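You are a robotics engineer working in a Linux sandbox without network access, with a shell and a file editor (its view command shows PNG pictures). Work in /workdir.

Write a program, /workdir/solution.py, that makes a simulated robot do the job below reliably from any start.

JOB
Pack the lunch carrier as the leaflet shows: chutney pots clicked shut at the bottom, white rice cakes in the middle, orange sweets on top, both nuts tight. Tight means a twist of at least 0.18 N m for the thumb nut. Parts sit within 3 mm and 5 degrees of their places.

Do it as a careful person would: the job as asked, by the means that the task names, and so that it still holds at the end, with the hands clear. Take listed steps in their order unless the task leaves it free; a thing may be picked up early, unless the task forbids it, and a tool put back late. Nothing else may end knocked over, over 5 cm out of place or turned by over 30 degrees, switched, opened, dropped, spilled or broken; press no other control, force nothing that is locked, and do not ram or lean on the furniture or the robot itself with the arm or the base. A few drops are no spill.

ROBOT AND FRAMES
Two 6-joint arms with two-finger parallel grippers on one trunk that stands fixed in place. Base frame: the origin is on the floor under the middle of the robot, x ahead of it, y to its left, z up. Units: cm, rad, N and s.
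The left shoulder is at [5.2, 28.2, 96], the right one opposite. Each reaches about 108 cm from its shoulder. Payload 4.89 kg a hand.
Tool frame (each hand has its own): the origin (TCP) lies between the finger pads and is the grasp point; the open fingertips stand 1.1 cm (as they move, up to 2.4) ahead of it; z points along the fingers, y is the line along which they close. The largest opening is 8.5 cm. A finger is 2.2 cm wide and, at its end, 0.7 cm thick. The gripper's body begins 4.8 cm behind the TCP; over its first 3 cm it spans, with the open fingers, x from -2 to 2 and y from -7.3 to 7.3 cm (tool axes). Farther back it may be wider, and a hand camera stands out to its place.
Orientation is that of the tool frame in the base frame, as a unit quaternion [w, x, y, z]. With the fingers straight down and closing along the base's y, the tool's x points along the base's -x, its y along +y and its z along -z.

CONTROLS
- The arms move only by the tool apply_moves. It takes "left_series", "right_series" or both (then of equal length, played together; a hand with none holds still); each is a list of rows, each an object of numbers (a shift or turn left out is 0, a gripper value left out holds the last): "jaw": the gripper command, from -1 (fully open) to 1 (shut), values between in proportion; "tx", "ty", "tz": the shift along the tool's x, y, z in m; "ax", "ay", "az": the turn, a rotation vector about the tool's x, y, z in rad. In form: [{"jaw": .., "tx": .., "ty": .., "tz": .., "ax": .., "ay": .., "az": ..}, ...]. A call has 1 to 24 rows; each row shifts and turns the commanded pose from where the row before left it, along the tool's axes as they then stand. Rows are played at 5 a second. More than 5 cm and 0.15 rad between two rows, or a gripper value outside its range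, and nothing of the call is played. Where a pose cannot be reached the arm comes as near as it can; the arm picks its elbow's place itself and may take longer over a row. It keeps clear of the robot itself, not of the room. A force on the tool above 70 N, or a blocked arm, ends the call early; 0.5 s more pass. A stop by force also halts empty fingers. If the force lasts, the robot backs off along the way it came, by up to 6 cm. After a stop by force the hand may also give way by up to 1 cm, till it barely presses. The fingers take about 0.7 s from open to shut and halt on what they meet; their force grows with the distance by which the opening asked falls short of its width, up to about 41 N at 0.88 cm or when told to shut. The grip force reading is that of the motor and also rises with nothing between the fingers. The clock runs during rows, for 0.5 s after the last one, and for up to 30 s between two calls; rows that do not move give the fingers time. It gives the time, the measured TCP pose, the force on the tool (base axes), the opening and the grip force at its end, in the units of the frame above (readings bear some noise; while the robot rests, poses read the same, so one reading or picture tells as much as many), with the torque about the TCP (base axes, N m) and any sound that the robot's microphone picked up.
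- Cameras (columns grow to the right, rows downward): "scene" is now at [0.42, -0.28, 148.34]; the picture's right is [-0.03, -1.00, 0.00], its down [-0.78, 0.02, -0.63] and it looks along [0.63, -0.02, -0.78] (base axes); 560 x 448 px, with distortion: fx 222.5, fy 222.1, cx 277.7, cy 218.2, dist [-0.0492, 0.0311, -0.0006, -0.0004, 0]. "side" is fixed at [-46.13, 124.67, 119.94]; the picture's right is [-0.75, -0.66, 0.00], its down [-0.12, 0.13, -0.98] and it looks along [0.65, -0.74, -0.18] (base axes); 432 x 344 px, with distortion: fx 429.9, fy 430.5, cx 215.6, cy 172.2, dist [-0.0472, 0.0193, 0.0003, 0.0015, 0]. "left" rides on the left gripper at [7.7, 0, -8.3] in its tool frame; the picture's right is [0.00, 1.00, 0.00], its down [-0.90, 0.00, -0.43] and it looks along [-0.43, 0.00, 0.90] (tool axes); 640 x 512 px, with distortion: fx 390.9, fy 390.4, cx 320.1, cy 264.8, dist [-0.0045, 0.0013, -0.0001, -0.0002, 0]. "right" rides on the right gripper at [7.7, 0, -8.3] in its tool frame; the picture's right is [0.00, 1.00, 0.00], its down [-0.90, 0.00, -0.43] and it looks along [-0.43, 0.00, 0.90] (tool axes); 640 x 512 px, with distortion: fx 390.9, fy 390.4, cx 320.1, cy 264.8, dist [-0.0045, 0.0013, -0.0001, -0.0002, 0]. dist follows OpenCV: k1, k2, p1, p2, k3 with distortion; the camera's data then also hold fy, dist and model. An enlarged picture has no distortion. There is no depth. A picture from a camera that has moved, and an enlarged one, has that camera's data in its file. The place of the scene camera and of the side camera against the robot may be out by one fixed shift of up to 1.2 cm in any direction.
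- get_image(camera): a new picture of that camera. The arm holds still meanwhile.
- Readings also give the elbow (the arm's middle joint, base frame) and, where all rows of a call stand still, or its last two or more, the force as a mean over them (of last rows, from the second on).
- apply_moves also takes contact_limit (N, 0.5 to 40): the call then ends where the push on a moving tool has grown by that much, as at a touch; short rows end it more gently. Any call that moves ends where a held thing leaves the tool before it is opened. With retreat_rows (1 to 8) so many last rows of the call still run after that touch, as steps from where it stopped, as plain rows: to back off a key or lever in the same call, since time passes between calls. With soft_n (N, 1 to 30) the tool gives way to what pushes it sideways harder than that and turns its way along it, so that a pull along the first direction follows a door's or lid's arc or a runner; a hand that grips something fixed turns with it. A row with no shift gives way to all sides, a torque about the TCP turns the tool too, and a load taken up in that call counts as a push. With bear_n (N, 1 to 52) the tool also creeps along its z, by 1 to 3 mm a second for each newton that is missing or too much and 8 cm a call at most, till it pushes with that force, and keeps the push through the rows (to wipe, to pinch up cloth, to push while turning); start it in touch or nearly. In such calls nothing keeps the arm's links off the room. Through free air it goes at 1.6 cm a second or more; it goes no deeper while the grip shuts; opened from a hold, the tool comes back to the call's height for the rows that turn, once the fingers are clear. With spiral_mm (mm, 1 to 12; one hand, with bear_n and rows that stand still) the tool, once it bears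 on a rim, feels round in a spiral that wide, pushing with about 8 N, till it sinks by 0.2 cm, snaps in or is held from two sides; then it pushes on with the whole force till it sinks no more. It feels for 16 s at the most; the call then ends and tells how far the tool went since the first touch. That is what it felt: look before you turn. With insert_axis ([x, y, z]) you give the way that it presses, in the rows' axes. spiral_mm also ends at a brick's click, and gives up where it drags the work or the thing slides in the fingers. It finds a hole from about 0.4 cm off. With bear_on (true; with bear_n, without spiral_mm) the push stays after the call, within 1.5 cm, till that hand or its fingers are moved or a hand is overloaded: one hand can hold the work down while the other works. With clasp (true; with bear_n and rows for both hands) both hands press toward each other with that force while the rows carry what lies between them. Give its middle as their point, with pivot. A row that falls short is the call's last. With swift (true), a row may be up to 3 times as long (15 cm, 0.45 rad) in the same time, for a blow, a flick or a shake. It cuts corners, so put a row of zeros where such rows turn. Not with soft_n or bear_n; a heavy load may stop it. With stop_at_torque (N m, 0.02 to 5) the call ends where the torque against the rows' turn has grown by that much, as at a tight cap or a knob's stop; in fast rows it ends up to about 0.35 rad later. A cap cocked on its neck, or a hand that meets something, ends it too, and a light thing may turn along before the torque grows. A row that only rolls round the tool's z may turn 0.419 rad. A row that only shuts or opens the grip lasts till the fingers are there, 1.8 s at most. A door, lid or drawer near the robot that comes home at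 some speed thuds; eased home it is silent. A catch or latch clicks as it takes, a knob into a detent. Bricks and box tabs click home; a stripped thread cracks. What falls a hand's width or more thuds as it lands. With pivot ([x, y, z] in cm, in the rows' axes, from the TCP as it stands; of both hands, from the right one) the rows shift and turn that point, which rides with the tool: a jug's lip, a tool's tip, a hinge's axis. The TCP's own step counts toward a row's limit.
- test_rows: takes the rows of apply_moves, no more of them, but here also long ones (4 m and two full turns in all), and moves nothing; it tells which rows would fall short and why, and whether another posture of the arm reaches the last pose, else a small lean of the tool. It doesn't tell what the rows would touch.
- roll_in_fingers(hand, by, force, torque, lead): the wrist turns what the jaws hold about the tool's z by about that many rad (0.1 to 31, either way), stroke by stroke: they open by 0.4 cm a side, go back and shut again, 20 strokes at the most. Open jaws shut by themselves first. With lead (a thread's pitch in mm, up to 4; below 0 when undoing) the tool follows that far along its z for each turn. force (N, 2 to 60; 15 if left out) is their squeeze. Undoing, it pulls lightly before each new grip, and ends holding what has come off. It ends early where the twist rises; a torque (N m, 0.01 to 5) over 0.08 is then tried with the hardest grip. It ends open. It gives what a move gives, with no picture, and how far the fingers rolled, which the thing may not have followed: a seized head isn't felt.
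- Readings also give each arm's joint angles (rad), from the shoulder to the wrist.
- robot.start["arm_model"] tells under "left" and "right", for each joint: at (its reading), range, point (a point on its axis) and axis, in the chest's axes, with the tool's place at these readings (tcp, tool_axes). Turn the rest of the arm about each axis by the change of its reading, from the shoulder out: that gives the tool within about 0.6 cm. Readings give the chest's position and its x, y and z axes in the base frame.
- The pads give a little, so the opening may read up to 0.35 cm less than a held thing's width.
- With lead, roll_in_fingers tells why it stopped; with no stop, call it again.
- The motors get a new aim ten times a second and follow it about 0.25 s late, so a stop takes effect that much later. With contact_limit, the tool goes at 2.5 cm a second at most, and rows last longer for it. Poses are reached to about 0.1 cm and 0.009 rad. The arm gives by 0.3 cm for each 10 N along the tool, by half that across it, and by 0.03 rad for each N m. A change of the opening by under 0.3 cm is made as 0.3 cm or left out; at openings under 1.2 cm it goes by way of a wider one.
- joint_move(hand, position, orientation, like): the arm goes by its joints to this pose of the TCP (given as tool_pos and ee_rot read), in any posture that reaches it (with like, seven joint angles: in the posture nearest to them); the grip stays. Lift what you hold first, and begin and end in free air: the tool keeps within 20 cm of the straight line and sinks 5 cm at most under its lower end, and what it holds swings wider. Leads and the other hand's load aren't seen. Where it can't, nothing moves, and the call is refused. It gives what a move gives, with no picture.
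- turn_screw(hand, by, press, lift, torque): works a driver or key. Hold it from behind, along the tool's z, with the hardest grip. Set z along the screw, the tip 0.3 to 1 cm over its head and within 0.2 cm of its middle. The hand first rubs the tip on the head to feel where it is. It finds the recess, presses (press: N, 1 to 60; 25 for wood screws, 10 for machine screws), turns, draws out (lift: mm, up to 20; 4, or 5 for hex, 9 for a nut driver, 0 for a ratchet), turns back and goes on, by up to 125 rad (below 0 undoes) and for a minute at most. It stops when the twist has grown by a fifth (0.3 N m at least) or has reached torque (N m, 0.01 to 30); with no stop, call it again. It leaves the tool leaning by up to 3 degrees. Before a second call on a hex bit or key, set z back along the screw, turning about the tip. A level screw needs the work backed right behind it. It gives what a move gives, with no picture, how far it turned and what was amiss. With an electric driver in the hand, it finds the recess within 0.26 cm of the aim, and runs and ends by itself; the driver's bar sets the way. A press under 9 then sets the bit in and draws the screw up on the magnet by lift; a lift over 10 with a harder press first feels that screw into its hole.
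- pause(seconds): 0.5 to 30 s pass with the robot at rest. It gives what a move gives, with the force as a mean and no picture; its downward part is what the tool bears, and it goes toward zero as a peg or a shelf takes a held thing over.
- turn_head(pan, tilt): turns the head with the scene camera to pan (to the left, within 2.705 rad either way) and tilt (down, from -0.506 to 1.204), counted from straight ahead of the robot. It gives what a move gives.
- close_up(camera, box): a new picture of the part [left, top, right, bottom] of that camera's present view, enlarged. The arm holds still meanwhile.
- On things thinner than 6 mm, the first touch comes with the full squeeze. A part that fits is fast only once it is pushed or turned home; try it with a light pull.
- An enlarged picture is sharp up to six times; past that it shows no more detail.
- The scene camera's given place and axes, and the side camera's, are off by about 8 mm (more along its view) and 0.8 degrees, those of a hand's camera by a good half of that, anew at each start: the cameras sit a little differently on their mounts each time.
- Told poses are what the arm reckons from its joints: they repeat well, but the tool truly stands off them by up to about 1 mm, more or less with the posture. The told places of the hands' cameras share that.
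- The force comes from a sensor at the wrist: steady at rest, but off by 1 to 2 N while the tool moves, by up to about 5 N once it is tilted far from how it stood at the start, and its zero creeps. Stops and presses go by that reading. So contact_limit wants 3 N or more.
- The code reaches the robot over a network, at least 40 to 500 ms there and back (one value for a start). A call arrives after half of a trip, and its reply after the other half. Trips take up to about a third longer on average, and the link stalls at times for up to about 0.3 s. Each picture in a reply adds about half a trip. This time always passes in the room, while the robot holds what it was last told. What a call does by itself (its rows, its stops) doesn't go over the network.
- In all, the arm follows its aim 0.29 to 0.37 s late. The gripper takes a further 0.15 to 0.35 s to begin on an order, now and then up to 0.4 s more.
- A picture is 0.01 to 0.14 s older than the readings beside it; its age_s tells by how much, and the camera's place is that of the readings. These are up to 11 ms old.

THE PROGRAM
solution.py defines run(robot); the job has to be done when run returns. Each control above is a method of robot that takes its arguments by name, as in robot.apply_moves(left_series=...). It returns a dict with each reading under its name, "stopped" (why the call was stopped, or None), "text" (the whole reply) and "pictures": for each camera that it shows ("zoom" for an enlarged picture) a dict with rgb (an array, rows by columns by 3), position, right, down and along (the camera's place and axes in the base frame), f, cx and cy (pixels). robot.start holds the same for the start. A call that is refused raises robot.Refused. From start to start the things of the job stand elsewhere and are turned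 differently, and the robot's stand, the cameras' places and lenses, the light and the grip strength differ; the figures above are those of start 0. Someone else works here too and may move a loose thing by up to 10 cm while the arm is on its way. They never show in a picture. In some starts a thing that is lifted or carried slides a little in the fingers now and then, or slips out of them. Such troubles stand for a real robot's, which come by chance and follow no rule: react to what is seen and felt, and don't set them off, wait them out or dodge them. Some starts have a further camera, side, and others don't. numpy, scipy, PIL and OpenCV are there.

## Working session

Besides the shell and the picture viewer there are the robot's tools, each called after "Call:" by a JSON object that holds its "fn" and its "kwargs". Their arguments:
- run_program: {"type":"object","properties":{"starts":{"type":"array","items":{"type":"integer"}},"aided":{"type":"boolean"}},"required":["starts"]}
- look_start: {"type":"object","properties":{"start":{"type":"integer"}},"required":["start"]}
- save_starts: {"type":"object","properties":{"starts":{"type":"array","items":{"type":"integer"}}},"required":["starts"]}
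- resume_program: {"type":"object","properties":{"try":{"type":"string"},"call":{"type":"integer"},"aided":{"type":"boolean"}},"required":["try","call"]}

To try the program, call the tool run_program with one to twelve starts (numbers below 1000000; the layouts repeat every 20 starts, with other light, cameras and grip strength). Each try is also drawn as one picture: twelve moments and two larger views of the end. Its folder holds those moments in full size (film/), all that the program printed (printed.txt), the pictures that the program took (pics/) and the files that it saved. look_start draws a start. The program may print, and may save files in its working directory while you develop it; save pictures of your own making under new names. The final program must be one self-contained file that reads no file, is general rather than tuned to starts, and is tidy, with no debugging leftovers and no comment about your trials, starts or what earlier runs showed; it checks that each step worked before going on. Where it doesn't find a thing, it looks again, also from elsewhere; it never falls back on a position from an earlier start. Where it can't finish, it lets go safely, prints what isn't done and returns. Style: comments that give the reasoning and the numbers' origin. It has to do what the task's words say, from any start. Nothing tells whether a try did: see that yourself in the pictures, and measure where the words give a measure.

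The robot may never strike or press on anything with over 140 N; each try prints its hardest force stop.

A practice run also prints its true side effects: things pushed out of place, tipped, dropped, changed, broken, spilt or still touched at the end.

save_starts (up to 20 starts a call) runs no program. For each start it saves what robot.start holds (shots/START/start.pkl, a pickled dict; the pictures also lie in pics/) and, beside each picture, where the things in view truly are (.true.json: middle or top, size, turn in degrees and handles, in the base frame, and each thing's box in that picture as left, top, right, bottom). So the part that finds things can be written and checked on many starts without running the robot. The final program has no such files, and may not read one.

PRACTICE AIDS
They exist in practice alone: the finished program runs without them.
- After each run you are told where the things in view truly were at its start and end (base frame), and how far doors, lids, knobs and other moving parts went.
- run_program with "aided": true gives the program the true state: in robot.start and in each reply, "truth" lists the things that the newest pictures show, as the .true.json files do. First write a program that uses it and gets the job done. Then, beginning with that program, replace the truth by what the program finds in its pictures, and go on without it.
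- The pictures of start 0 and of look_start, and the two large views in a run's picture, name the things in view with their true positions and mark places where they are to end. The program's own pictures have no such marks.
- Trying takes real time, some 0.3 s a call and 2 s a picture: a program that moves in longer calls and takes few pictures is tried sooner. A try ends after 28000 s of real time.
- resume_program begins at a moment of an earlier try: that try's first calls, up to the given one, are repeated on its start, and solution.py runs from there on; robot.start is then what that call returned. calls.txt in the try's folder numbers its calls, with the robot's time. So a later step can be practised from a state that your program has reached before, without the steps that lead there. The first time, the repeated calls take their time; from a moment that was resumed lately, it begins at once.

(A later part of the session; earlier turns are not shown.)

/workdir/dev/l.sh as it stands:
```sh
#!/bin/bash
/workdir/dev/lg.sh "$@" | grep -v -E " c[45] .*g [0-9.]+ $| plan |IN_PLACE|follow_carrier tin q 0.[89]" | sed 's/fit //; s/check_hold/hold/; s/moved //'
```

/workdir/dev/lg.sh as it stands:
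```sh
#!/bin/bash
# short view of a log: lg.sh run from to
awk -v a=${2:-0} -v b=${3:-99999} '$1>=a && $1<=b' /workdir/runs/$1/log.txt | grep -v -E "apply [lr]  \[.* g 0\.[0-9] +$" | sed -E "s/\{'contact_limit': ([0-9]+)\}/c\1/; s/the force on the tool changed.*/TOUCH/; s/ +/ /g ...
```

Call:
{"fn": "run_program", "kwargs": {"starts": [0,1,2,3,4,5,6,7,8,9,10,11], "aided": true}}

```text
start 0: the program ran to its end; ended at 1531 s after 629 calls; force stops 0; side effects: none; picture: runs/030_start0/film.png
truly, at the start (base frame, cm): carrier frame middle [72.5, -3.2, 81.5], turned -44.0 degrees; lunch tin middle [58.4, -14.7, 76.2], turned 44.0 degrees; lunch tin middle [45.0, -0.1, 76.2], turned -42.0 degrees; lunch tin middle [58.4, 11.1, 76.2], turned -41.0 degrees; carrier lid middle [96.8, -18.9, 75.2], turned -46.0 degrees; carrier handle middle [78.7, 4.2, 76.6], turned -43.0 degrees; chutney pot middle [75.0, -27.2, 75.7], turned -43.0 degrees; rice cake middle [77.8, -32.8, 75.6], turned 138.0 degrees; sweet ball middle [79.2, -43.6, 75.6], turned 32.0 degrees; chutney pot middle [77.4, -21.5, 75.7], turned 138.0 degrees; rice cake middle [83.2, -26.8, 75.6], turned 138.0 degrees; sweet ball middle [90.2, -32.8, 76.0], turned -122.0 degrees; pot lid middle [83.3, -13.0, 74.6], turned 128.0 degrees; thumb nut middle [66.0, 26.7, 74.9], turned -93.0 degrees; pot lid middle [88.9, -7.6, 74.6], turned 161.0 degrees; thumb nut middle [65.8, 18.8, 74.9], turned 71.0 degrees
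truly, at the end (base frame, cm): carrier frame middle [76.9, -2.3, 81.5], turned -15.0 degrees; lunch tin middle [76.9, -2.2, 76.8], turned -15.0 degrees; lunch tin middle [45.0, -0.1, 76.2], turned -42.0 degrees; lunch tin middle [58.4, 11.1, 76.2], turned -41.0 degrees; carrier lid middle [96.8, -18.9, 75.2], turned -46.0 degrees; carrier handle middle [79.1, 5.3, 76.6], turned -35.0 degrees; chutney pot middle [61.1, -18.0, 75.3], turned 22.0 degrees; rice cake middle [77.8, -32.8, 75.6], turned 138.0 degrees; sweet ball middle [79.2, -43.6, 75.6], turned 32.0 degrees; chutney pot middle [77.7, 0.7, 76.3], turned -65.0 degrees; rice cake middle [83.2, -26.8, 75.6], turned 138.0 degrees; sweet ball middle [90.2, -32.8, 76.0], turned -122.0 degrees; pot lid middle [83.3, -13.0, 74.6], turned 128.0 degrees; thumb nut middle [66.0, 26.7, 74.9], turned -93.0 degrees; pot lid middle [88.9, -7.6, 74.6], turned 161.0 degrees; thumb nut middle [65.8, 18.8, 74.9], turned 71.0 degrees
118 the chutney pot is not in its place; looking again
160 the chutney pot is not where it was; looking again
238 the chutney pot met something over its place; looking again
295 the chutney pot had to be freed first; looking again
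346 the chutney pot is not in its place; looking again
407 the chutney pot is not in its place; looking again
467 the chutney pot is not in its place; looking again
513 the chutney pot does not go down; looking again
560 the chutney pot met something over its place; looking again
628 the chutney pot is not in its place; looking again

start 1: the program crashed; ended at 744 s after 267 calls; force stops 0; side effects: none; picture: runs/030_start1/film.png
truly, at the start (base frame, cm): carrier frame middle [71.9, -3.5, 81.5], turned -41.0 degrees; lunch tin middle [60.6, -15.0, 76.2], turned -41.0 degrees; lunch tin middle [44.8, 0.5, 76.2], turned -52.0 degrees; lunch tin middle [58.7, 11.0, 76.2], turned -52.0 degrees; carrier lid middle [95.3, -20.3, 75.2], turned -39.0 degrees; carrier handle middle [79.2, 3.6, 76.6], turned -52.0 degrees; chutney pot middle [71.4, -25.2, 75.7], turned 106.0 degrees; rice cake middle [75.9, -33.6, 75.6], turned 130.0 degrees; sweet ball middle [84.0, -37.0, 76.0], turned -160.0 degrees; chutney pot middle [79.0, -21.3, 75.7], turned -166.0 degrees; rice cake middle [82.0, -28.5, 75.6], turned 130.0 degrees; sweet ball middle [93.6, -37.7, 75.6], turned 79.0 degrees; pot lid middle [82.1, -13.1, 74.6], turned 151.0 degrees; thumb nut middle [67.7, 20.3, 74.9], turned -21.0 degrees; pot lid middle [89.3, -7.4, 74.6], turned 137.0 degrees; thumb nut middle [70.3, 14.1, 74.9], turned 79.0 degrees
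truly, at the end (base frame, cm): carrier frame middle [73.9, -0.3, 81.5], turned -114.0 degrees; lunch tin middle [74.0, -0.3, 76.8], turned -115.0 degrees; lunch tin middle [44.8, 0.5, 76.2], turned -52.0 degrees; lunch tin middle [58.7, 11.0, 76.2], turned -52.0 degrees; carrier lid middle [95.3, -20.3, 75.2], turned -39.0 degrees; carrier handle middle [81.8, 5.2, 76.6], turned -54.0 degrees; chutney pot middle [76.4, -1.4, 76.3], turned 118.0 degrees; rice cake middle [75.9, -33.6, 75.6], turned 130.0 degrees; sweet ball middle [84.0, -37.0, 76.0], turned -160.0 degrees; chutney pot middle [71.1, 0.9, 76.3], turned 130.0 degrees; rice cake middle [82.0, -28.5, 75.6], turned 130.0 degrees; sweet ball middle [93.6, -37.7, 75.6], turned 79.0 degrees; pot lid middle [82.8, -14.1, 74.6], turned 150.0 degrees; thumb nut middle [67.7, 20.3, 74.9], turned -21.0 degrees; pot lid middle [89.3, -7.4, 74.6], turned 137.0 degrees; thumb nut middle [70.3, 14.1, 74.9], turned 79.0 degrees
77 the chutney pot has slipped out; looking again
187 the chutney pot is not in its place; looking again
226 no chutney pot in sight; looking again
Traceback (most recent call last):
  File "solution.py", line 1662, in run
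    try: _run(_Spy(robot))
         ~~~~^^^^^^^^^^^^^
  File "solution.py", line 1537, in run
    Packer(robot).pack()
    ~~~~~~~~~~~~~~~~~~^^
  File "solution.py", line 1649, in _pack
    r=_pa(s)
  File "solution.py", line 1525, in pack
    self.survey(0.8 * (tries % 3 - 1))
    ~~~~~~~~~~~^^^^^^^^^^^^^^^^^^^^^^^
  File "solution.py", line 1588, in g
    try: r=f(s,*a,**k)
           ~^^^^^^^^^^
  File "solution.py", line 1607, in g
    _CK[_S['n']]=dict(_dump(s),at=name,args=a); _pk.dump(_CK,open('ck.pkl','wb')); return f(s,*a,**k)
                                                                                          ~^^^^^^^^^^
  File "solution.py", line 1407, in survey
    self.examine(part)
    ~~~~~~~~~~~~^^^^^^
  File "solution.py", line 1588, in g
    try: r=f(s,*a,**k)
           ~^^^^^^^^^^
  File "solution.py", line 1206, in examine
    score, part = Search(kind, views, self.parts, self.table).find(part.middle, 0.7 + 0.25 * kind.radius)
                  ~~~~~~^^^^^^^^^^^^^^^^^^^^^^^^^^^^^^^^^^^^^
  File "solution.py", line 578, in __init__
    self.edges = [unexplained_edges(view, known) for view in views]
                  ~~~~~~~~~~~~~~~~~^^^^^^^^^^^^^
  File "solution.py", line 562, in unexplained_edges
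    _, pixels, normals = outline(part, view, known)
                         ~~~~~~~^^^^^^^^^^^^^^^^^^^
  File "solution.py", line 433, in outline
    points, pieces = edges_towards(part, carry(inv(part.T), view.T[:3, 3]))
                     ~~~~~~~~~~~~~^^^^^^^^^^^^^^^^^^^^^^^^^^^^^^^^^^^^^^^^^
  File "solution.py", line 410, in edges_towards
    points = np.vstack([line[1:-1] for line in lines])
ValueError: need at least one array to concatenate

start 2: the program ran to its end; ended at 1623 s after 620 calls; force stops 0; side effects: none; picture: runs/030_start2/film.png
truly, at the start (base frame, cm): carrier frame middle [69.1, 6.7, 81.5], turned -43.0 degrees; lunch tin middle [55.4, -3.5, 76.2], turned 46.0 degrees; lunch tin middle [40.2, 9.8, 76.2], turned -14.0 degrees; lunch tin middle [57.5, 22.5, 76.2], turned -49.0 degrees; carrier lid middle [92.4, -8.2, 75.2], turned -47.0 degrees; carrier handle middle [76.4, 14.1, 76.6], turned -44.0 degrees; chutney pot middle [66.5, -17.6, 75.7], turned 21.0 degrees; rice cake middle [73.9, -22.8, 75.6], turned -38.0 degrees; sweet ball middle [82.9, -24.8, 76.0], turned -148.0 degrees; chutney pot middle [73.3, -12.9, 75.7], turned 140.0 degrees; rice cake middle [79.4, -18.0, 75.6], turned 140.0 degrees; sweet ball middle [62.5, -23.5, 75.6], turned -16.0 degrees; pot lid middle [79.4, -2.5, 74.6], turned 136.0 degrees; thumb nut middle [73.7, 40.3, 74.9], turned 163.0 degrees; pot lid middle [84.1, 3.4, 74.6], turned 137.0 degrees; thumb nut middle [72.3, 31.3, 74.9], turned 163.0 degrees
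truly, at the end (base frame, cm): carrier frame middle [67.5, 5.0, 81.5], turned -41.0 degrees; lunch tin middle [67.6, 4.9, 76.8], turned -41.0 degrees; lunch tin middle [40.2, 9.8, 76.2], turned -14.0 degrees; lunch tin middle [57.5, 22.5, 76.2], turned -49.0 degrees; carrier lid middle [92.4, -8.2, 75.2], turned -47.0 degrees; carrier handle middle [76.4, 14.1, 76.6], turned -44.0 degrees; chutney pot middle [65.7, 2.7, 76.3], turned 65.0 degrees; rice cake middle [73.9, -22.8, 75.6], turned -38.0 degrees; sweet ball middle [82.9, -24.8, 76.0], turned -148.0 degrees; chutney pot middle [69.6, 7.2, 76.3], turned -162.0 degrees; rice cake middle [79.4, -18.0, 75.6], turned 140.0 degrees; sweet ball middle [62.5, -23.5, 75.6], turned -16.0 degrees; pot lid middle [79.4, -2.5, 74.6], turned 136.0 degrees; thumb nut middle [73.7, 40.3, 74.9], turned 163.0 degrees; pot lid middle [84.1, 3.4, 74.6], turned 137.0 degrees; thumb nut middle [72.3, 31.3, 74.9], turned 163.0 degrees
119 the chutney pot is not in its place; looking again
183 the chutney pot does not go down; looking again
282 the chutney pot is not in its place; looking again
370 the carrier is not where it was; looking again
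474 the chutney pot is not in its place; looking again
542 the chutney pot is not in its place; looking again

start 3: the program ran to its end; ended at 1231 s after 486 calls; force stops 1, the hardest at 116 N; side effects: tf pot1 is still touched; picture: runs/030_start3/film.png
truly, at the start (base frame, cm): carrier frame middle [66.8, -4.6, 81.5], turned -46.0 degrees; lunch tin middle [53.9, -14.4, 76.2], turned -56.0 degrees; lunch tin middle [38.8, -0.3, 76.2], turned -49.0 degrees; lunch tin middle [49.4, 10.9, 76.2], turned -47.0 degrees; carrier lid middle [90.4, -20.1, 75.2], turned -53.0 degrees; carrier handle middle [71.6, 7.0, 76.6], turned -46.0 degrees; chutney pot middle [64.3, -29.0, 75.7], turned 138.0 degrees; rice cake middle [70.2, -34.3, 75.6], turned 138.0 degrees; sweet ball middle [75.2, -38.6, 76.0], turned -55.0 degrees; chutney pot middle [68.8, -21.2, 75.7], turned 89.0 degrees; rice cake middle [75.5, -28.4, 75.6], turned 138.0 degrees; sweet ball middle [83.8, -33.0, 76.0], turned 82.0 degrees; pot lid middle [77.6, -13.3, 74.6], turned 129.0 degrees; thumb nut middle [65.9, 25.3, 74.9], turned 146.0 degrees; pot lid middle [83.4, -6.6, 74.6], turned 138.0 degrees; thumb nut middle [54.8, 21.7, 74.9], turned 12.0 degrees
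truly, at the end (base frame, cm): carrier frame middle [71.9, -9.4, 81.5], turned -84.0 degrees; lunch tin middle [71.9, -9.3, 76.8], turned -84.0 degrees; lunch tin middle [38.8, -0.3, 76.2], turned -49.0 degrees; lunch tin middle [49.4, 10.9, 76.2], turned -47.0 degrees; carrier lid middle [90.4, -20.1, 75.2], turned -53.0 degrees; carrier handle middle [71.6, 7.0, 76.6], turned -46.0 degrees; chutney pot middle [74.6, -8.6, 76.3], turned 150.0 degrees; rice cake middle [70.2, -34.3, 75.6], turned 138.0 degrees; sweet ball middle [75.2, -38.6, 76.0], turned -55.0 degrees; chutney pot middle [33.4, -47.0, 108.5], turned 99.0 degrees; rice cake middle [75.5, -28.4, 75.6], turned 138.0 degrees; sweet ball middle [83.8, -33.0, 76.0], turned 82.0 degrees; pot lid middle [79.1, -14.9, 74.6], turned 143.0 degrees; thumb nut middle [65.9, 25.3, 74.9], turned 146.0 degrees; pot lid middle [83.4, -6.6, 74.6], turned 138.0 degrees; thumb nut middle [54.8, 21.7, 74.9], turned 12.0 degrees
95 the chutney pot is not where it was; looking again
138 stopped in row 17 (left hand): the force on the tool passed its limit at 116 N (the readings are from after the stop); the commanded pose is now the measured one; looking again
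222 the chutney pot is not in its place; looking again
269 the fingers met something on the way to the chutney pot; looking again
329 the chutney pot is not where it was; looking again
369 the chutney pot met something over its place; looking again
412 the carrier is not where it was; looking again
444 the chutney pot is not where it was; looking again
484 the chutney pot met something over its place; looking again

start 4: the program ran to its end; ended at 1048 s after 423 calls; force stops 0; side effects: none; picture: runs/030_start4/film.png
truly, at the start (base frame, cm): carrier frame middle [65.1, 2.8, 81.5], turned -45.0 degrees; lunch tin middle [53.8, -9.0, 76.2], turned -44.0 degrees; lunch tin middle [40.1, 3.5, 76.2], turned -45.0 degrees; lunch tin middle [52.6, 17.3, 76.2], turned -43.0 degrees; carrier lid middle [90.5, -14.5, 75.2], turned -43.0 degrees; carrier handle middle [74.4, 11.5, 76.6], turned -42.0 degrees; chutney pot middle [65.6, -20.5, 75.7], turned -127.0 degrees; rice cake middle [69.5, -25.6, 75.6], turned 131.0 degrees; sweet ball middle [74.7, -31.5, 76.0], turned 131.0 degrees; chutney pot middle [70.4, -14.4, 75.7], turned 131.0 degrees; rice cake middle [76.6, -21.8, 75.6], turned 127.0 degrees; sweet ball middle [80.8, -26.3, 76.0], turned 131.0 degrees; pot lid middle [76.5, -4.7, 74.6], turned -26.0 degrees; thumb nut middle [55.7, 32.0, 74.9], turned -56.0 degrees; pot lid middle [81.9, 0.2, 74.6], turned 128.0 degrees; thumb nut middle [63.4, 30.1, 74.9], turned 44.0 degrees
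truly, at the end (base frame, cm): carrier frame middle [65.1, 2.8, 81.5], turned -45.0 degrees; lunch tin middle [65.0, 2.8, 76.8], turned -45.0 degrees; lunch tin middle [40.1, 3.5, 76.2], turned -45.0 degrees; lunch tin middle [52.6, 17.3, 76.2], turned -43.0 degrees; carrier lid middle [90.5, -14.5, 75.2], turned -43.0 degrees; carrier handle middle [74.4, 11.5, 76.6], turned -42.0 degrees; chutney pot middle [65.6, -20.7, 75.7], turned -127.0 degrees; rice cake middle [69.5, -25.6, 75.6], turned 131.0 degrees; sweet ball middle [74.7, -31.5, 76.0], turned 131.0 degrees; chutney pot middle [67.0, 5.0, 76.3], turned 86.0 degrees; rice cake middle [76.6, -21.8, 75.6], turned 127.0 degrees; sweet ball middle [80.8, -26.3, 76.0], turned 131.0 degrees; pot lid middle [76.5, -4.7, 74.6], turned -26.0 degrees; thumb nut middle [55.7, 32.0, 74.9], turned -56.0 degrees; pot lid middle [81.9, 0.2, 74.6], turned 128.0 degrees; thumb nut middle [63.4, 30.1, 74.9], turned 44.0 degrees
82 the carrier is not where it was; looking again
127 the carrier is not where it was; looking again
188 the chutney pot is not where it was; looking again
214 the chutney pot is not where it was; looking again
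240 the chutney pot is not where it was; looking again
266 the chutney pot is not where it was; looking again
292 the chutney pot is not where it was; looking again
318 the chutney pot is not where it was; looking again
344 the chutney pot is not where it was; looking again
370 the chutney pot is not where it was; looking again
396 the chutney pot is not where it was; looking again
422 the chutney pot is not where it was; looking again

start 5: the program ran to its end; ended at 1841 s after 621 calls; force stops 0; side effects: tf pot1 is still touched; picture: runs/030_start5/film.png
truly, at the start (base frame, cm): carrier frame middle [68.5, 1.7, 81.5], turned -42.0 degrees; lunch tin middle [57.6, -12.9, 76.2], turned -43.0 degrees; lunch tin middle [38.8, 4.9, 76.2], turned 12.0 degrees; lunch tin middle [54.2, 16.8, 76.2], turned 140.0 degrees; carrier lid middle [92.6, -16.3, 75.2], turned -45.0 degrees; carrier handle middle [76.2, 6.9, 76.6], turned -45.0 degrees; chutney pot middle [66.5, -28.5, 75.7], turned -169.0 degrees; rice cake middle [72.9, -31.6, 75.6], turned 132.0 degrees; sweet ball middle [78.2, -37.4, 76.0], turned 132.0 degrees; chutney pot middle [75.1, -18.8, 75.7], turned 80.0 degrees; rice cake middle [78.8, -26.2, 75.6], turned 132.0 degrees; sweet ball middle [85.3, -31.2, 76.0], turned 29.0 degrees; pot lid middle [79.2, -9.8, 74.6], turned 151.0 degrees; thumb nut middle [67.2, 30.8, 74.9], turned -21.0 degrees; pot lid middle [84.0, -4.2, 74.6], turned 122.0 degrees; thumb nut middle [63.0, 26.8, 74.9], turned 117.0 degrees
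truly, at the end (base frame, cm): carrier frame middle [70.9, -3.9, 81.5], turned 78.0 degrees; lunch tin middle [71.0, -4.0, 76.8], turned 78.0 degrees; lunch tin middle [38.8, 4.9, 76.2], turned 12.0 degrees; lunch tin middle [54.2, 16.8, 76.2], turned 140.0 degrees; carrier lid middle [92.9, -16.4, 75.2], turned -46.0 degrees; carrier handle middle [75.9, 8.3, 76.6], turned -36.0 degrees; chutney pot middle [68.1, -3.4, 76.3], turned 54.0 degrees; rice cake middle [72.9, -31.6, 75.6], turned 132.0 degrees; sweet ball middle [78.2, -37.4, 76.0], turned 132.0 degrees; chutney pot middle [38.0, 44.7, 108.2], turned -152.0 degrees; rice cake middle [78.8, -26.2, 75.6], turned 132.0 degrees; sweet ball middle [85.3, -31.2, 76.0], turned 29.0 degrees; pot lid middle [81.7, -15.3, 74.6], turned 110.0 degrees; thumb nut middle [67.2, 30.8, 74.9], turned -21.0 degrees; pot lid middle [93.0, -3.6, 74.6], turned 153.0 degrees; thumb nut middle [63.0, 26.8, 74.9], turned 117.0 degrees
124 the chutney pot is not in its place; looking again
164 no chutney pot in sight; looking again
245 the fingers met something on the way to the pot lid; looking again
314 the chutney pot is not in its place; looking again
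366 the chutney pot is not where it was; looking again
414 the chutney pot met something over its place; looking again
478 the chutney pot is not in its place; looking again
514 the fingers met something on the way to the chutney pot; looking again
564 the chutney pot met something over its place; looking again
619 the chutney pot met something over its place; looking again

start 6: the program ran to its end; ended at 1931 s after 624 calls; force stops 0; side effects: none; picture: runs/030_start6/film.png
truly, at the start (base frame, cm): carrier frame middle [63.8, -4.0, 81.5], turned -50.0 degrees; lunch tin middle [54.5, -17.8, 76.2], turned -50.0 degrees; lunch tin middle [36.8, -0.2, 76.2], turned -28.0 degrees; lunch tin middle [49.4, 10.4, 76.2], turned -46.0 degrees; carrier lid middle [89.6, -19.5, 75.2], turned -51.0 degrees; carrier handle middle [73.0, 4.1, 76.6], turned -43.0 degrees; chutney pot middle [67.0, -29.2, 75.7], turned 109.0 degrees; rice cake middle [72.0, -34.1, 75.6], turned 135.0 degrees; sweet ball middle [76.5, -39.3, 76.0], turned -2.0 degrees; chutney pot middle [72.2, -22.8, 75.7], turned 135.0 degrees; rice cake middle [77.7, -28.4, 75.6], turned 135.0 degrees; sweet ball middle [83.3, -34.1, 76.0], turned 135.0 degrees; pot lid middle [75.4, -13.1, 74.6], turned 137.0 degrees; thumb nut middle [52.1, 21.7, 74.9], turned 177.0 degrees; pot lid middle [81.2, -7.0, 74.6], turned 36.0 degrees; thumb nut middle [58.9, 19.9, 74.9], turned -156.0 degrees
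truly, at the end (base frame, cm): carrier frame middle [64.8, 0.9, 81.5], turned -10.0 degrees; lunch tin middle [64.7, 0.9, 76.8], turned -10.0 degrees; lunch tin middle [36.8, -0.2, 76.2], turned -28.0 degrees; lunch tin middle [49.4, 10.4, 76.2], turned -46.0 degrees; carrier lid middle [89.6, -19.5, 75.2], turned -51.0 degrees; carrier handle middle [73.0, 4.1, 76.6], turned -43.0 degrees; chutney pot middle [64.3, -1.5, 76.3], turned -170.0 degrees; rice cake middle [72.0, -34.1, 75.6], turned 135.0 degrees; sweet ball middle [76.5, -39.3, 76.0], turned -2.0 degrees; chutney pot middle [56.6, -19.2, 75.3], turned -178.0 degrees; rice cake middle [77.7, -28.4, 75.6], turned 135.0 degrees; sweet ball middle [83.3, -34.1, 76.0], turned 135.0 degrees; pot lid middle [80.6, -8.8, 74.6], turned 130.0 degrees; thumb nut middle [52.1, 21.7, 74.9], turned 177.0 degrees; pot lid middle [56.6, -19.2, 76.4], turned -7.0 degrees; thumb nut middle [58.9, 19.9, 74.9], turned -156.0 degrees
161 the pot lid is not where it was; looking again
218 the fingers met something on the way to the chutney pot; looking again
271 the pot lid does not go down; looking again
317 no chutney pot in sight; looking again
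379 the chutney pot does not go down; looking again
434 the fingers met something on the way to the pot lid; looking again
479 the chutney pot is not where it was; looking again
527 the fingers met something on the way to the pot lid; looking again
623 what was set down has rolled away; looking again

start 7: the program ran to its end; ended at 1645 s after 679 calls; force stops 0; side effects: none; picture: runs/030_start7/film.png
truly, at the start (base frame, cm): carrier frame middle [71.1, -3.8, 81.5], turned -45.0 degrees; lunch tin middle [60.1, -17.1, 76.2], turned -134.0 degrees; lunch tin middle [41.5, -1.6, 76.2], turned 116.0 degrees; lunch tin middle [54.9, 9.0, 76.2], turned -47.0 degrees; carrier lid middle [97.0, -20.5, 75.2], turned -46.0 degrees; carrier handle middle [77.7, 3.5, 76.6], turned -45.0 degrees; chutney pot middle [72.6, -28.8, 75.7], turned 135.0 degrees; rice cake middle [78.2, -34.4, 75.6], turned 135.0 degrees; sweet ball middle [90.9, -35.8, 76.0], turned 8.0 degrees; chutney pot middle [80.3, -21.9, 75.7], turned 153.0 degrees; rice cake middle [83.9, -28.8, 75.6], turned 135.0 degrees; sweet ball middle [72.3, -38.4, 75.6], turned 106.0 degrees; pot lid middle [82.9, -14.3, 74.6], turned 128.0 degrees; thumb nut middle [75.2, 20.8, 74.9], turned 112.0 degrees; pot lid middle [89.1, -8.0, 74.6], turned 147.0 degrees; thumb nut middle [63.0, 17.6, 74.9], turned 109.0 degrees
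truly, at the end (base frame, cm): carrier frame middle [75.0, -7.2, 81.5], turned -53.0 degrees; lunch tin middle [74.9, -7.1, 76.8], turned 127.0 degrees; lunch tin middle [41.5, -1.6, 76.2], turned 116.0 degrees; lunch tin middle [54.9, 9.0, 76.2], turned -47.0 degrees; carrier lid middle [97.0, -20.5, 75.2], turned -46.0 degrees; carrier handle middle [77.7, 3.5, 76.6], turned -45.0 degrees; chutney pot middle [77.3, -5.3, 76.3], turned 110.0 degrees; rice cake middle [78.2, -34.4, 75.6], turned 135.0 degrees; sweet ball middle [90.9, -35.8, 76.0], turned 8.0 degrees; chutney pot middle [72.5, -8.9, 76.3], turned 125.0 degrees; rice cake middle [83.9, -28.8, 75.6], turned 135.0 degrees; sweet ball middle [72.3, -38.4, 75.6], turned 106.0 degrees; pot lid middle [83.0, -14.3, 74.6], turned 127.0 degrees; thumb nut middle [75.2, 20.8, 74.9], turned 112.0 degrees; pot lid middle [89.1, -8.0, 74.6], turned 147.0 degrees; thumb nut middle [63.0, 17.6, 74.9], turned 109.0 degrees
76 the chutney pot has slipped out; looking again
188 the chutney pot is not in its place; looking again
227 no chutney pot in sight; looking again
285 the chutney pot is not in its place; looking again
369 the chutney pot is not in its place; looking again
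428 the chutney pot is not in its place; looking again
486 the chutney pot is not in its place; looking again
547 the carrier is not where it was; looking again
622 the chutney pot is not in its place; looking again
678 the chutney pot is not in its place; looking again

start 8: the program ran to its end; ended at 1493 s after 608 calls; force stops 0; side effects: none; picture: runs/030_start8/film.png
truly, at the start (base frame, cm): carrier frame middle [72.4, -3.0, 81.5], turned -43.0 degrees; lunch tin middle [62.2, -15.9, 76.2], turned -49.0 degrees; lunch tin middle [48.3, -2.0, 76.2], turned -49.0 degrees; lunch tin middle [57.5, 10.7, 76.2], turned -43.0 degrees; carrier lid middle [96.3, -22.4, 75.2], turned -40.0 degrees; carrier handle middle [79.8, 3.4, 76.6], turned -45.0 degrees; chutney pot middle [68.7, -28.6, 75.7], turned 82.0 degrees; rice cake middle [76.7, -34.9, 75.6], turned 133.0 degrees; sweet ball middle [82.1, -40.7, 76.0], turned 133.0 degrees; chutney pot middle [77.2, -23.6, 75.7], turned 133.0 degrees; rice cake middle [82.6, -29.4, 75.6], turned 133.0 degrees; sweet ball middle [87.9, -35.2, 76.0], turned 133.0 degrees; pot lid middle [82.9, -11.5, 74.6], turned 149.0 degrees; thumb nut middle [66.9, 21.8, 74.9], turned -125.0 degrees; pot lid middle [88.6, -7.6, 74.6], turned 131.0 degrees; thumb nut middle [69.1, 13.7, 74.9], turned 107.0 degrees
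truly, at the end (base frame, cm): carrier frame middle [72.4, -3.0, 81.5], turned -43.0 degrees; lunch tin middle [72.4, -2.9, 76.8], turned -43.0 degrees; lunch tin middle [48.3, -2.0, 76.2], turned -49.0 degrees; lunch tin middle [57.5, 10.7, 76.2], turned -43.0 degrees; carrier lid middle [96.3, -22.4, 75.2], turned -40.0 degrees; carrier handle middle [79.8, 3.4, 76.6], turned -45.0 degrees; chutney pot middle [70.4, -5.1, 76.3], turned 101.0 degrees; rice cake middle [76.7, -34.9, 75.6], turned 133.0 degrees; sweet ball middle [82.1, -40.7, 76.0], turned 133.0 degrees; chutney pot middle [74.4, -0.7, 76.3], turned -168.0 degrees; rice cake middle [82.6, -29.4, 75.6], turned 133.0 degrees; sweet ball middle [87.9, -35.2, 76.0], turned 133.0 degrees; pot lid middle [82.9, -11.5, 74.6], turned 149.0 degrees; thumb nut middle [66.9, 21.8, 74.9], turned -125.0 degrees; pot lid middle [88.6, -7.6, 74.6], turned 131.0 degrees; thumb nut middle [69.1, 13.7, 74.9], turned 107.0 degrees
121 the chutney pot is not in its place; looking again
178 the chutney pot is not in its place; looking again
238 the chutney pot is not in its place; looking again
330 the chutney pot is not in its place; looking again
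390 the chutney pot is not in its place; looking again
484 the chutney pot is not in its place; looking again
540 the chutney pot is not in its place; looking again

start 9: the program ran to its end; ended at 1362 s after 642 calls; force stops 0; side effects: none; picture: runs/030_start9/film.png
truly, at the start (base frame, cm): carrier frame middle [70.8, -5.0, 81.5], turned -52.0 degrees; lunch tin middle [57.5, -18.3, 76.2], turned 151.0 degrees; lunch tin middle [44.5, -0.9, 76.2], turned -48.0 degrees; lunch tin middle [56.4, 9.7, 76.2], turned -42.0 degrees; carrier lid middle [95.6, -19.4, 75.2], turned -43.0 degrees; carrier handle middle [75.8, 4.2, 76.6], turned -42.0 degrees; chutney pot middle [71.5, -29.2, 75.7], turned 142.0 degrees; rice cake middle [77.8, -34.1, 75.6], turned 142.0 degrees; sweet ball middle [79.7, -44.4, 75.6], turned -107.0 degrees; chutney pot middle [75.1, -21.5, 75.7], turned -146.0 degrees; rice cake middle [82.7, -27.7, 75.6], turned 142.0 degrees; sweet ball middle [88.9, -32.6, 76.0], turned 142.0 degrees; pot lid middle [85.1, -11.0, 74.6], turned 129.0 degrees; thumb nut middle [70.2, 24.7, 74.9], turned -12.0 degrees; pot lid middle [87.4, -3.5, 74.6], turned -139.0 degrees; thumb nut middle [65.3, 15.7, 74.9], turned 126.0 degrees
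truly, at the end (base frame, cm): carrier frame middle [70.8, -5.0, 81.5], turned -52.0 degrees; lunch tin middle [57.5, -18.3, 76.2], turned 151.0 degrees; lunch tin middle [70.8, -5.0, 76.8], turned -52.0 degrees; lunch tin middle [56.4, 9.7, 76.2], turned -42.0 degrees; carrier lid middle [95.6, -19.4, 75.2], turned -43.0 degrees; carrier handle middle [75.8, 4.2, 76.6], turned -42.0 degrees; chutney pot middle [73.0, -3.2, 76.3], turned -179.0 degrees; rice cake middle [77.8, -34.1, 75.6], turned 142.0 degrees; sweet ball middle [79.7, -44.4, 75.6], turned -107.0 degrees; chutney pot middle [68.4, -6.8, 76.3], turned -55.0 degrees; rice cake middle [82.7, -27.7, 75.6], turned 142.0 degrees; sweet ball middle [88.9, -32.6, 76.0], turned 142.0 degrees; pot lid middle [85.1, -11.0, 74.6], turned 129.0 degrees; thumb nut middle [70.2, 24.7, 74.9], turned -12.0 degrees; pot lid middle [87.4, -3.5, 74.6], turned -139.0 degrees; thumb nut middle [65.3, 15.7, 74.9], turned 126.0 degrees
122 the chutney pot is not in its place; looking again
179 the chutney pot is not in its place; looking again
236 the chutney pot is not in its place; looking again
292 the chutney pot is not in its place; looking again
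350 the chutney pot is not in its place; looking again
408 the chutney pot is not in its place; looking again
466 the chutney pot is not in its place; looking again
524 the chutney pot is not in its place; looking again
583 the chutney pot is not in its place; looking again
641 the chutney pot is not in its place; looking again

start 10: the program ran to its end; ended at 2096 s after 671 calls; force stops 0; side effects: none; picture: runs/030_start10/film.png
truly, at the start (base frame, cm): carrier frame middle [71.0, 3.5, 81.5], turned -50.0 degrees; lunch tin middle [59.1, -8.3, 76.2], turned 43.0 degrees; lunch tin middle [45.6, 5.8, 76.2], turned -44.0 degrees; lunch tin middle [55.7, 16.9, 76.2], turned -40.0 degrees; carrier lid middle [95.1, -12.4, 75.2], turned -46.0 degrees; carrier handle middle [80.2, 10.2, 76.6], turned -39.0 degrees; chutney pot middle [71.0, -18.8, 75.7], turned 127.0 degrees; rice cake middle [75.8, -25.1, 75.6], turned 127.0 degrees; sweet ball middle [80.6, -31.4, 76.0], turned 127.0 degrees; chutney pot middle [77.4, -14.0, 75.7], turned 127.0 degrees; rice cake middle [82.2, -20.3, 75.6], turned 127.0 degrees; sweet ball middle [87.0, -26.6, 76.0], turned 127.0 degrees; pot lid middle [83.7, -5.0, 74.6], turned 142.0 degrees; thumb nut middle [68.8, 37.0, 74.9], turned -110.0 degrees; pot lid middle [89.0, 0.7, 74.6], turned 151.0 degrees; thumb nut middle [67.9, 21.2, 74.9], turned 29.0 degrees
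truly, at the end (base frame, cm): carrier frame middle [66.2, 6.9, 81.5], turned 4.0 degrees; lunch tin middle [66.2, 7.0, 76.8], turned 4.0 degrees; lunch tin middle [45.6, 5.8, 76.2], turned -44.0 degrees; lunch tin middle [55.6, 16.9, 76.2], turned -41.0 degrees; carrier lid middle [95.1, -12.4, 75.2], turned -46.0 degrees; carrier handle middle [59.3, -7.7, 76.6], turned -50.0 degrees; chutney pot middle [57.8, 29.3, 75.3], turned 69.0 degrees; rice cake middle [75.8, -25.1, 75.6], turned 127.0 degrees; sweet ball middle [80.6, -31.4, 76.0], turned 127.0 degrees; chutney pot middle [66.3, 4.1, 76.3], turned -119.0 degrees; rice cake middle [82.2, -20.3, 75.6], turned 127.0 degrees; sweet ball middle [87.0, -26.6, 76.0], turned 127.0 degrees; pot lid middle [57.8, 29.3, 76.4], turned 44.0 degrees; thumb nut middle [68.8, 37.0, 74.9], turned -110.0 degrees; pot lid middle [66.3, 4.1, 77.4], turned -95.0 degrees; thumb nut middle [67.9, 21.2, 74.9], turned 29.0 degrees
152 no chutney pot in sight; looking again
262 the handle has slipped out; looking again
310 no chutney pot in sight; looking again
363 the pot lid does not go down; looking again
409 no way to take hold of the chutney pot; looking again
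448 no chutney pot in sight; looking again
488 no chutney pot in sight; looking again
536 the pot lid has slipped out; looking again
576 no way to take hold of the chutney pot; looking again
670 what was set down has rolled away; looking again

start 11: the program ran to its end; ended at 1603 s after 676 calls; force stops 0; side effects: none; picture: runs/030_start11/film.png
truly, at the start (base frame, cm): carrier frame middle [76.4, 0.5, 81.5], turned -49.0 degrees; lunch tin middle [65.1, -11.8, 76.2], turned 129.0 degrees; lunch tin middle [47.6, 2.4, 76.2], turned -67.0 degrees; lunch tin middle [61.8, 14.4, 76.2], turned -49.0 degrees; carrier lid middle [106.3, -11.2, 75.2], turned -41.0 degrees; carrier handle middle [79.3, 13.7, 76.6], turned -47.0 degrees; chutney pot middle [76.4, -23.9, 75.7], turned 136.0 degrees; rice cake middle [82.2, -29.3, 75.6], turned 136.0 degrees; sweet ball middle [87.9, -34.8, 76.0], turned 136.0 degrees; chutney pot middle [83.4, -15.9, 75.7], turned -54.0 degrees; rice cake middle [88.4, -24.8, 75.6], turned -58.0 degrees; sweet ball middle [96.0, -27.9, 76.0], turned -31.0 degrees; pot lid middle [86.6, -8.3, 74.6], turned 139.0 degrees; thumb nut middle [63.7, 28.2, 74.9], turned 99.0 degrees; pot lid middle [94.2, -4.1, 74.6], turned 21.0 degrees; thumb nut middle [68.1, 22.7, 74.9], turned 124.0 degrees
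truly, at the end (base frame, cm): carrier frame middle [74.1, 4.4, 81.5], turned -6.0 degrees; lunch tin middle [74.0, 4.5, 76.8], turned 174.0 degrees; lunch tin middle [47.6, 2.4, 76.2], turned -67.0 degrees; lunch tin middle [61.8, 14.4, 76.2], turned -49.0 degrees; carrier lid middle [106.3, -11.2, 75.2], turned -41.0 degrees; carrier handle middle [79.3, 13.7, 76.6], turned -47.0 degrees; chutney pot middle [74.4, 7.4, 76.3], turned -175.0 degrees; rice cake middle [82.2, -29.3, 75.6], turned 136.0 degrees; sweet ball middle [87.9, -34.8, 76.0], turned 136.0 degrees; chutney pot middle [73.2, 1.7, 76.3], turned 78.0 degrees; rice cake middle [88.4, -24.8, 75.6], turned -58.0 degrees; sweet ball middle [96.0, -27.9, 76.0], turned -31.0 degrees; pot lid middle [86.6, -8.3, 74.6], turned 139.0 degrees; thumb nut middle [63.7, 28.2, 74.9], turned 99.0 degrees; pot lid middle [94.2, -4.1, 74.6], turned 21.0 degrees; thumb nut middle [68.1, 22.7, 74.9], turned 124.0 degrees
80 the chutney pot has slipped out; looking again
114 the chutney pot is not where it was; looking again
200 the chutney pot is not in its place; looking again
246 the fingers met something on the way to the chutney pot; looking again
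315 the chutney pot is not in its place; looking again
375 the chutney pot is not in its place; looking again
414 the fingers met something on the way to the chutney pot; looking again
454 the fingers met something on the way to the chutney pot; looking again
515 the chutney pot is not in its place; looking again
554 the fingers met something on the way to the chutney pot; looking again
615 the chutney pot is not in its place; looking again
675 the chutney pot is not in its place; looking again
```

```bash
cd /workdir; dev/l.sh 030_start9 40 160 | cut -c1-170; echo; dev/l.sh 030_start3 80 140 | cut -c1-170
```

```text
43 reach tin q 0.90 [-0.02 0.07 0] err [-0.03 -0.04 0.01] yaw 0.2
48 l [39.93 -5.06 78.59] F [-0.6 -0.7 -0.4] w 0.44 g 26.2 
50 hold tin q 0.88 [-0.02 0.17 0] [0 0 0.2] err [0 -0.01 0.02] yaw 0.4
50 hold tin q 0.90 [-0.03 0.13 -0.1] [0.1 0 0.1] err [0.03 0.01 -0.08] yaw 0.2
52 hold tin q 0.87 [-0.01 -0.03 0] [0 0 -0.2] err [-0.04 -0.05 0] yaw -0.1
52 hold tin q 0.84 [-0.01 -0.05 -0.05] [0 -0.1 -0.2] err [-0.03 -0.04 -0.05] yaw -0.1
53 follow_carrier frame q 0.97 [0.04 0 0] [0 0 0.1] err [0 -0.05 0.01] yaw 0.0
58 hold tin q 0.87 [-0.02 0 0] err [-0.03 0 -0.04] yaw -0.1
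58 hold tin q 0.83 [-0.01 -0.02 -0.05] [0.1 -0.1 0] err [-0.02 0.01 -0.09] yaw -0.1
63 l c3 [66.02 -8.66 79.16] F [-1.0 -0.6 0.8] w 0.44 g 25.9 TOUCH
68 confirm tin q 0.95 [-0.1 0.03 0] [0 0 -0.2] err [-0.04 0.05 0.01] yaw -0.2
68 inspect frame q 1.00 [-0.03 0.05 0] [0 0 -0.2] err [0.03 0.01 0.01] yaw -0.2
68 placed 0 1
68 PUT 2
72 reach chutney pot q 0.89 c 1.00 [0.03 0.08 0] err [0.13 -0.01 0.06]
77 r [71.62 -29.27 77.71] F [0.0 -0.3 -0.5] w 3.95 g 19.0 
79 hold chutney pot q 0.94 c 1.00 [0.04 -0.05 0] err [0.17 -0.07 -0.04]
79 hold chutney pot q 0.93 c 1.00 [-0.03 -0.05 0.09] err [0.1 -0.08 0.06]
81 hold chutney pot q 0.89 c 0.98 [-0.05 0 0] err [0.1 0.02 -0.02]
81 hold chutney pot q 0.90 c 0.98 [-0.12 0 0.08] err [0.05 -0.02 0.06]
87 hold chutney pot q 0.93 c 0.94 [0.03 -0.05 0] err [0.13 0.07 0]
87 hold chutney pot q 0.93 c 0.94 [-0.02 -0.05 0.07] err [0.09 0.03 0.07]
91 r c3 [73.1 -3.13 78.28] F [-0.3 -0.3 0.6] w 3.95 g 18.6 
96 confirm chutney pot q 0.37 c 0.00 [0.63 -0.25 0] err [-4.38 -4.28 0.06]
96 confirm chutney pot q 0.80 c 0.78 [-0.06 -0.11 0] err [0.04 0.03 0.06]
96 inspect frame q 0.98 [0.01 -0.02 0] err [0.05 -0.05 0.01] yaw -0.1
96 placed 0 1 2
96 PUT 3
99 reach chutney pot q 1.00 c 0.41 [0.13 0 0] err [0.09 -0.05 0.06]
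103 r [75.25 -21.52 77.69] F [-0.5 -0.1 0.1] w 3.95 g 18.8 
105 hold chutney pot q 1.00 c 0.01 [0 0.06 0] err [0 -0.11 -0.03]
105 hold chutney pot q 1.00 c 0.01 [-0.05 0.06 0.06] err [-0.03 -0.07 0.04]
107 hold chutney pot q 0.99 c 1.00 [0.02 0.01 0] err [0.11 0.06 0.01]
107 hold chutney pot q 1.00 c 1.00 [-0.04 0.01 0.07] err [0.06 0.02 0.09]
113 hold chutney pot q 0.93 c 0.94 [0.02 -0.01 0] err [0.13 0.07 0.02]
113 hold chutney pot q 0.94 c 0.94 [-0.04 -0.01 0.08] err [0.08 0.03 0.11]
117 r c3 [68.41 -6.83 78.28] F [-0.1 -0.8 0.0] w 3.95 g 18.8 TOUCH
122 confirm chutney pot q 0.81 c 0.00 [-0.02 -0.09 0] err [0.07 0.05 0.06]
122 confirm chutney pot q 0.83 c 0.79 [0 0.01 0] err [0.06 0.05 0.06]
122 inspect frame q 0.95 [0 0 0] err [0.07 -0.03 0.01] yaw -0.1
122 placed 0 1 2
122 !! TROUBLE in put the chutney pot is not in its place
122 !! PRINT the chutney pot is not in its place; looking again
122 EMPTY_HAND
124 SURVEY
142 TAKE_STOCK
142 found 18 frame[70.8 -5 74] leaflet[86 4.1 74] tray[80.2 -30.9 74] tin[56.4 9.7 74] tin[57.5 -18.3 74] carrier lid[95.6 -19.3 74] handle[75.8 4.2 74] pot lid[87.4 -3.5
144 confirm chutney pot q 0.86 c 0.76 [0 0 0] err [0.03 0.04 0.06]
144 inspect frame q 0.96 [0 -0.01 0] err [0.03 -0.04 0.01] yaw -0.1
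144 placed 0 1 2
144 EXAMINE chutney pot
152 search chutney pot[68.3 -6.8 75.1]t2 near [68.57 -6.94 75.36] views 4 score 1.19 q 0.88 err [0.01 0.06 0.11] 43s
152 examined True chutney pot[68.3 -6.8 75.1]
152 PUT 3
155 reach chutney pot q 0.87 c 1.00 [0.04 -0.04 0] err [0.06 0.05 0.11]
159 r [68.36 -6.84 78.33] F [-0.8 -0.2 -0.7] w 3.95 g 18.8 

82 hold chutney pot q 0.90 c 0.95 [-0.01 -0.02 0] err [-0.08 -0.03 0.06]
82 hold chutney pot q 0.90 c 0.95 [0.06 -0.02 -0.09] err [-0.03 0.02 -0.03]
87 r c3 [68.97 -2.45 78.4] F [0.5 0.3 0.9] w 3.92 g 18.5 TOUCH
92 confirm chutney pot q 0.40 c 0.00 [0.01 -0.64 0] err [-4.86 -4.56 0.09]
92 confirm chutney pot q 0.87 c 0.32 [0 0.05 0] err [-0.06 0.09 0.09]
92 inspect frame q 0.58 [-0.02 0 0] err [-0.03 0.12 0.04] yaw -0.2
92 placed 0 1 2
92 PUT 3
95 reach chutney pot q 0.33 c 0.00 [0.94 0.42 0] err [2.96 7.05 0.09]
95 !! TROUBLE in put the chutney pot is not where it was
95 !! PRINT the chutney pot is not where it was; looking again
95 EMPTY_HAND
97 SURVEY
116 TAKE_STOCK
116 found 18 frame[38.8 -0.2 74] leaflet[80.8 3.2 74] tray[72.9 -31.3 74] tin[49.4 10.9 74] tin[38.8 -0.2 74] carrier lid[90.4 -20 74] handle[71.6 7 74] pot lid[83.5 -6.6
118 follow_carrier tin q 0.72 [0.08 0.04 0] [0 0 0.2] err [0.09 0.01 0.64] yaw 0.0
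118 confirm chutney pot q 0.34 c 0.00 [0.36 0.3 0] err [-27.34 4.13 0.09]
118 inspect frame q 0.02 [0 0.02 0] [0 0 -0.2] err [-27.86 4.35 0.04] yaw -3.4
118 placed 0 1
118 EXAMINE chutney pot
126 search chutney pot[66.1 -27.2 74.4] near [66.16 -27.28 75.79] views 4 score 1.77 q 0.91 err [0.03 0.05 0.1] 16s
126 examined True chutney pot[66.1 -27.2 74.4]
126 search chutney pot[69.7 -2.5 74.7]t14 near [68.94 -2.49 76.43] views 8 score 0.96 q 0.81 err [0.36 0.06 -0.31] 101s
126 EXAMINE chutney pot
135 search chutney pot[69.5 -2.9 74.7]t14 near [69.36 -2.44 75.99] views 4 score 1.29 q 0.52 err [0.23 -0.2 -0.3] 22s
135 examined True chutney pot[69.5 -2.9 74.7]t14
135 RESCUE chutney pot
138 l [67.34 -0.6 84.18] F [-2.1 1.7 2.7] w 4.79 g 0.1 the force on the tool passed its limit at 116 N (t
138 !! TROUBLE in rescue stopped in row 17 (left hand): the force on the tool passed its limit at 116 N (the readings are from after the stop); the commanded pose is now 
138 !! PRINT stopped in row 17 (left hand): the force on the tool passed its limit at 116 N (the readings are from after the stop); the commanded pose is now the measured
138 EMPTY_HAND
140 SURVEY
```

```bash
cd /workdir; S=260 python3 dev/cr.py 030_start9:99:pot 105:pot 107:pot 122:pot 030_start3:92:pot 92:frame 030_start4:188:pot 82:tin; for s in 0 1 2 4 5 6 7 8 10 11; do echo "== $s"; dev/l.sh 030_start$s | grep -m1 -B5 TROUBLE | cut -c1-150; done
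```

```text
== 0
113 r c3 [70.4 -5.37 78.3] F [0.2 0.6 0.3] w 3.96 g 18.4 TOUCH
118 confirm chutney pot q 0.79 c 0.00 [-0.05 0.03 0] err [-0.05 -0.01 0.09]
118 confirm chutney pot q 0.85 c 1.00 [0 0.01 0] err [0.02 -0.04 0.09]
118 inspect frame q 0.75 [0 0 0] err [-0.01 -0.02 0.04] yaw -0.1
118 placed 0 1 2
118 !! TROUBLE in put the chutney pot is not in its place
== 1
70 reach chutney pot q 1.00 c 0.47 [0.06 -0.08 0] err [0.02 -0.04 0.08]
74 r [71.36 -25.28 77.71] F [0.5 0.4 1.2] w 3.99 g 17.7 
76 hold chutney pot q 1.00 c 0.06 [0 -0.06 0] err [-0.06 0.01 0]
76 hold chutney pot q 1.00 c 0.06 [0 -0.06 0] err [-0.05 0.01 0]
77 r [72.16 -17.86 88.87] F [0.1 0.3 0.5] w 3.71 g 0.0 the held thing left the tool; the commanded pose i
77 !! TROUBLE in put the chutney pot has slipped out
== 2
114 r c3 [67.07 4.47 78.32] F [-0.6 0.0 0.6] w 3.97 g 18.8 
119 confirm chutney pot q 0.80 c 0.08 [-0.1 -0.04 0] err [0.05 0.07 0.08]
119 confirm chutney pot q 0.89 c 1.00 [0.01 0.01 0] err [-0.01 0.01 0.08]
119 inspect frame q 0.76 [0.01 0.02 0] [0 0 -0.1] err [0 -0.03 0.03] yaw 0.4
119 placed 0 1 2
119 !! TROUBLE in put the chutney pot is not in its place
== 4
78 hold chutney pot q 1.00 c 0.93 [-0.07 0 0] err [-0.11 0.14 -0.09]
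78 hold chutney pot q 1.00 c 0.93 [0.02 0 -0.13] err [-0.1 0.05 -0.22]
81 hold chutney pot q 0.94 c 1.00 [-0.01 -0.01 0] err [-0.18 -0.13 -0.03]
81 hold chutney pot q 0.93 c 1.00 [0.09 -0.02 -0.13] err [-0.1 -0.07 -0.16]
82 follow_carrier tin q 0.57 [0.08 0.06 0] [0 0 0.1] err [-0.07 0.04 -0.03] yaw 0.1
82 !! TROUBLE in put the carrier is not where it was
== 5
119 r c3 [66.48 -0.55 78.2] F [0.0 -0.1 -0.1] w 3.96 g 19.7 TOUCH
124 confirm chutney pot q 0.76 c 0.00 [-0.01 0.1 0] err [-0.05 0.08 0.03]
124 confirm chutney pot q 0.93 c 1.00 [0 0 0] err [-0.01 0.02 0.03]
124 inspect frame q 0.80 [-0.01 -0.02 0] [0 0 0.1] err [-0.09 -0.03 -0.02] yaw 0.3
124 placed 0 1 2
124 !! TROUBLE in put the chutney pot is not in its place
== 6
158 confirm chutney pot q 0.83 c 0.39 [-0.01 0 0] err [0.11 -0.03 0.03]
158 inspect frame q 0.82 [0.01 -0.04 0] err [0.03 -0.03 -0.02] yaw 0.2
158 placed 0 1 2 3 4
158 PUT 5
161 reach pot lid q 0.12 c 0.00 [0.14 0.17 0] err [-5.14 -4.06 -0.02]
161 !! TROUBLE in put the pot lid is not where it was
== 7
68 reach chutney pot q 0.91 c 1.00 [0.04 -0.08 0] err [0.04 0.01 0.01]
73 r [72.65 -28.75 77.71] F [0.2 -0.1 0.0] w 3.91 g 18.3 
75 hold chutney pot q 0.84 c 1.00 [-0.01 0.04 0] err [0 -0.06 -0.01]
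75 hold chutney pot q 0.84 c 1.00 [0.03 0.05 -0.05] err [0.03 -0.06 -0.06]
76 r [72.84 -16.68 91.15] F [-0.3 -0.6 -0.5] w 3.67 g 0.1 the held thing left the tool; the commanded pose i
76 !! TROUBLE in put the chutney pot has slipped out
== 8
116 r c3 [70.29 -5.1 78.34] F [0.2 0.3 0.6] w 3.99 g 20.1 TOUCH
121 confirm chutney pot q 0.79 c 0.00 [-0.04 0 0] err [0 -0.08 0.07]
121 confirm chutney pot q 0.89 c 1.00 [0.01 -0.01 0] err [-0.01 -0.07 0.07]
121 inspect frame q 0.76 [-0.01 -0.01 0] [0 0 0.1] err [-0.03 -0.09 0.02] yaw 0.4
121 placed 0 1 2
121 !! TROUBLE in put the chutney pot is not in its place
== 10
152 confirm pot lid q 0.93 c 1.00 [-0.01 -0.09 0] err [0 0.07 0.15]
152 confirm chutney pot q 0.89 c 0.30 [0 0 0] err [-0.05 0.07 0.1]
152 inspect frame q 0.66 [0 -0.05 0] [0 0 0.1] err [0.04 0.05 0.05] yaw 0.5
152 placed 0 1 2 4
152 PUT 3
152 !! TROUBLE in put no chutney pot in sight
== 11
72 reach chutney pot q 0.90 c 1.00 [-0.03 0.04 0] err [0.09 0.12 0.04]
77 r [76.49 -23.77 77.73] F [0.4 0.1 0.8] w 3.99 g 17.3 
79 hold chutney pot q 0.89 c 1.00 [-0.02 0.05 0] err [0.05 0.16 0.01]
79 hold chutney pot q 0.90 c 1.00 [-0.02 0.05 0] err [0.05 0.16 0.01]
80 r [77.07 -17.12 87.89] F [0.1 -0.3 -0.1] w 3.72 g 0.0 the held thing left the tool; the commanded pose i
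80 !! TROUBLE in put the chutney pot has slipped out
```

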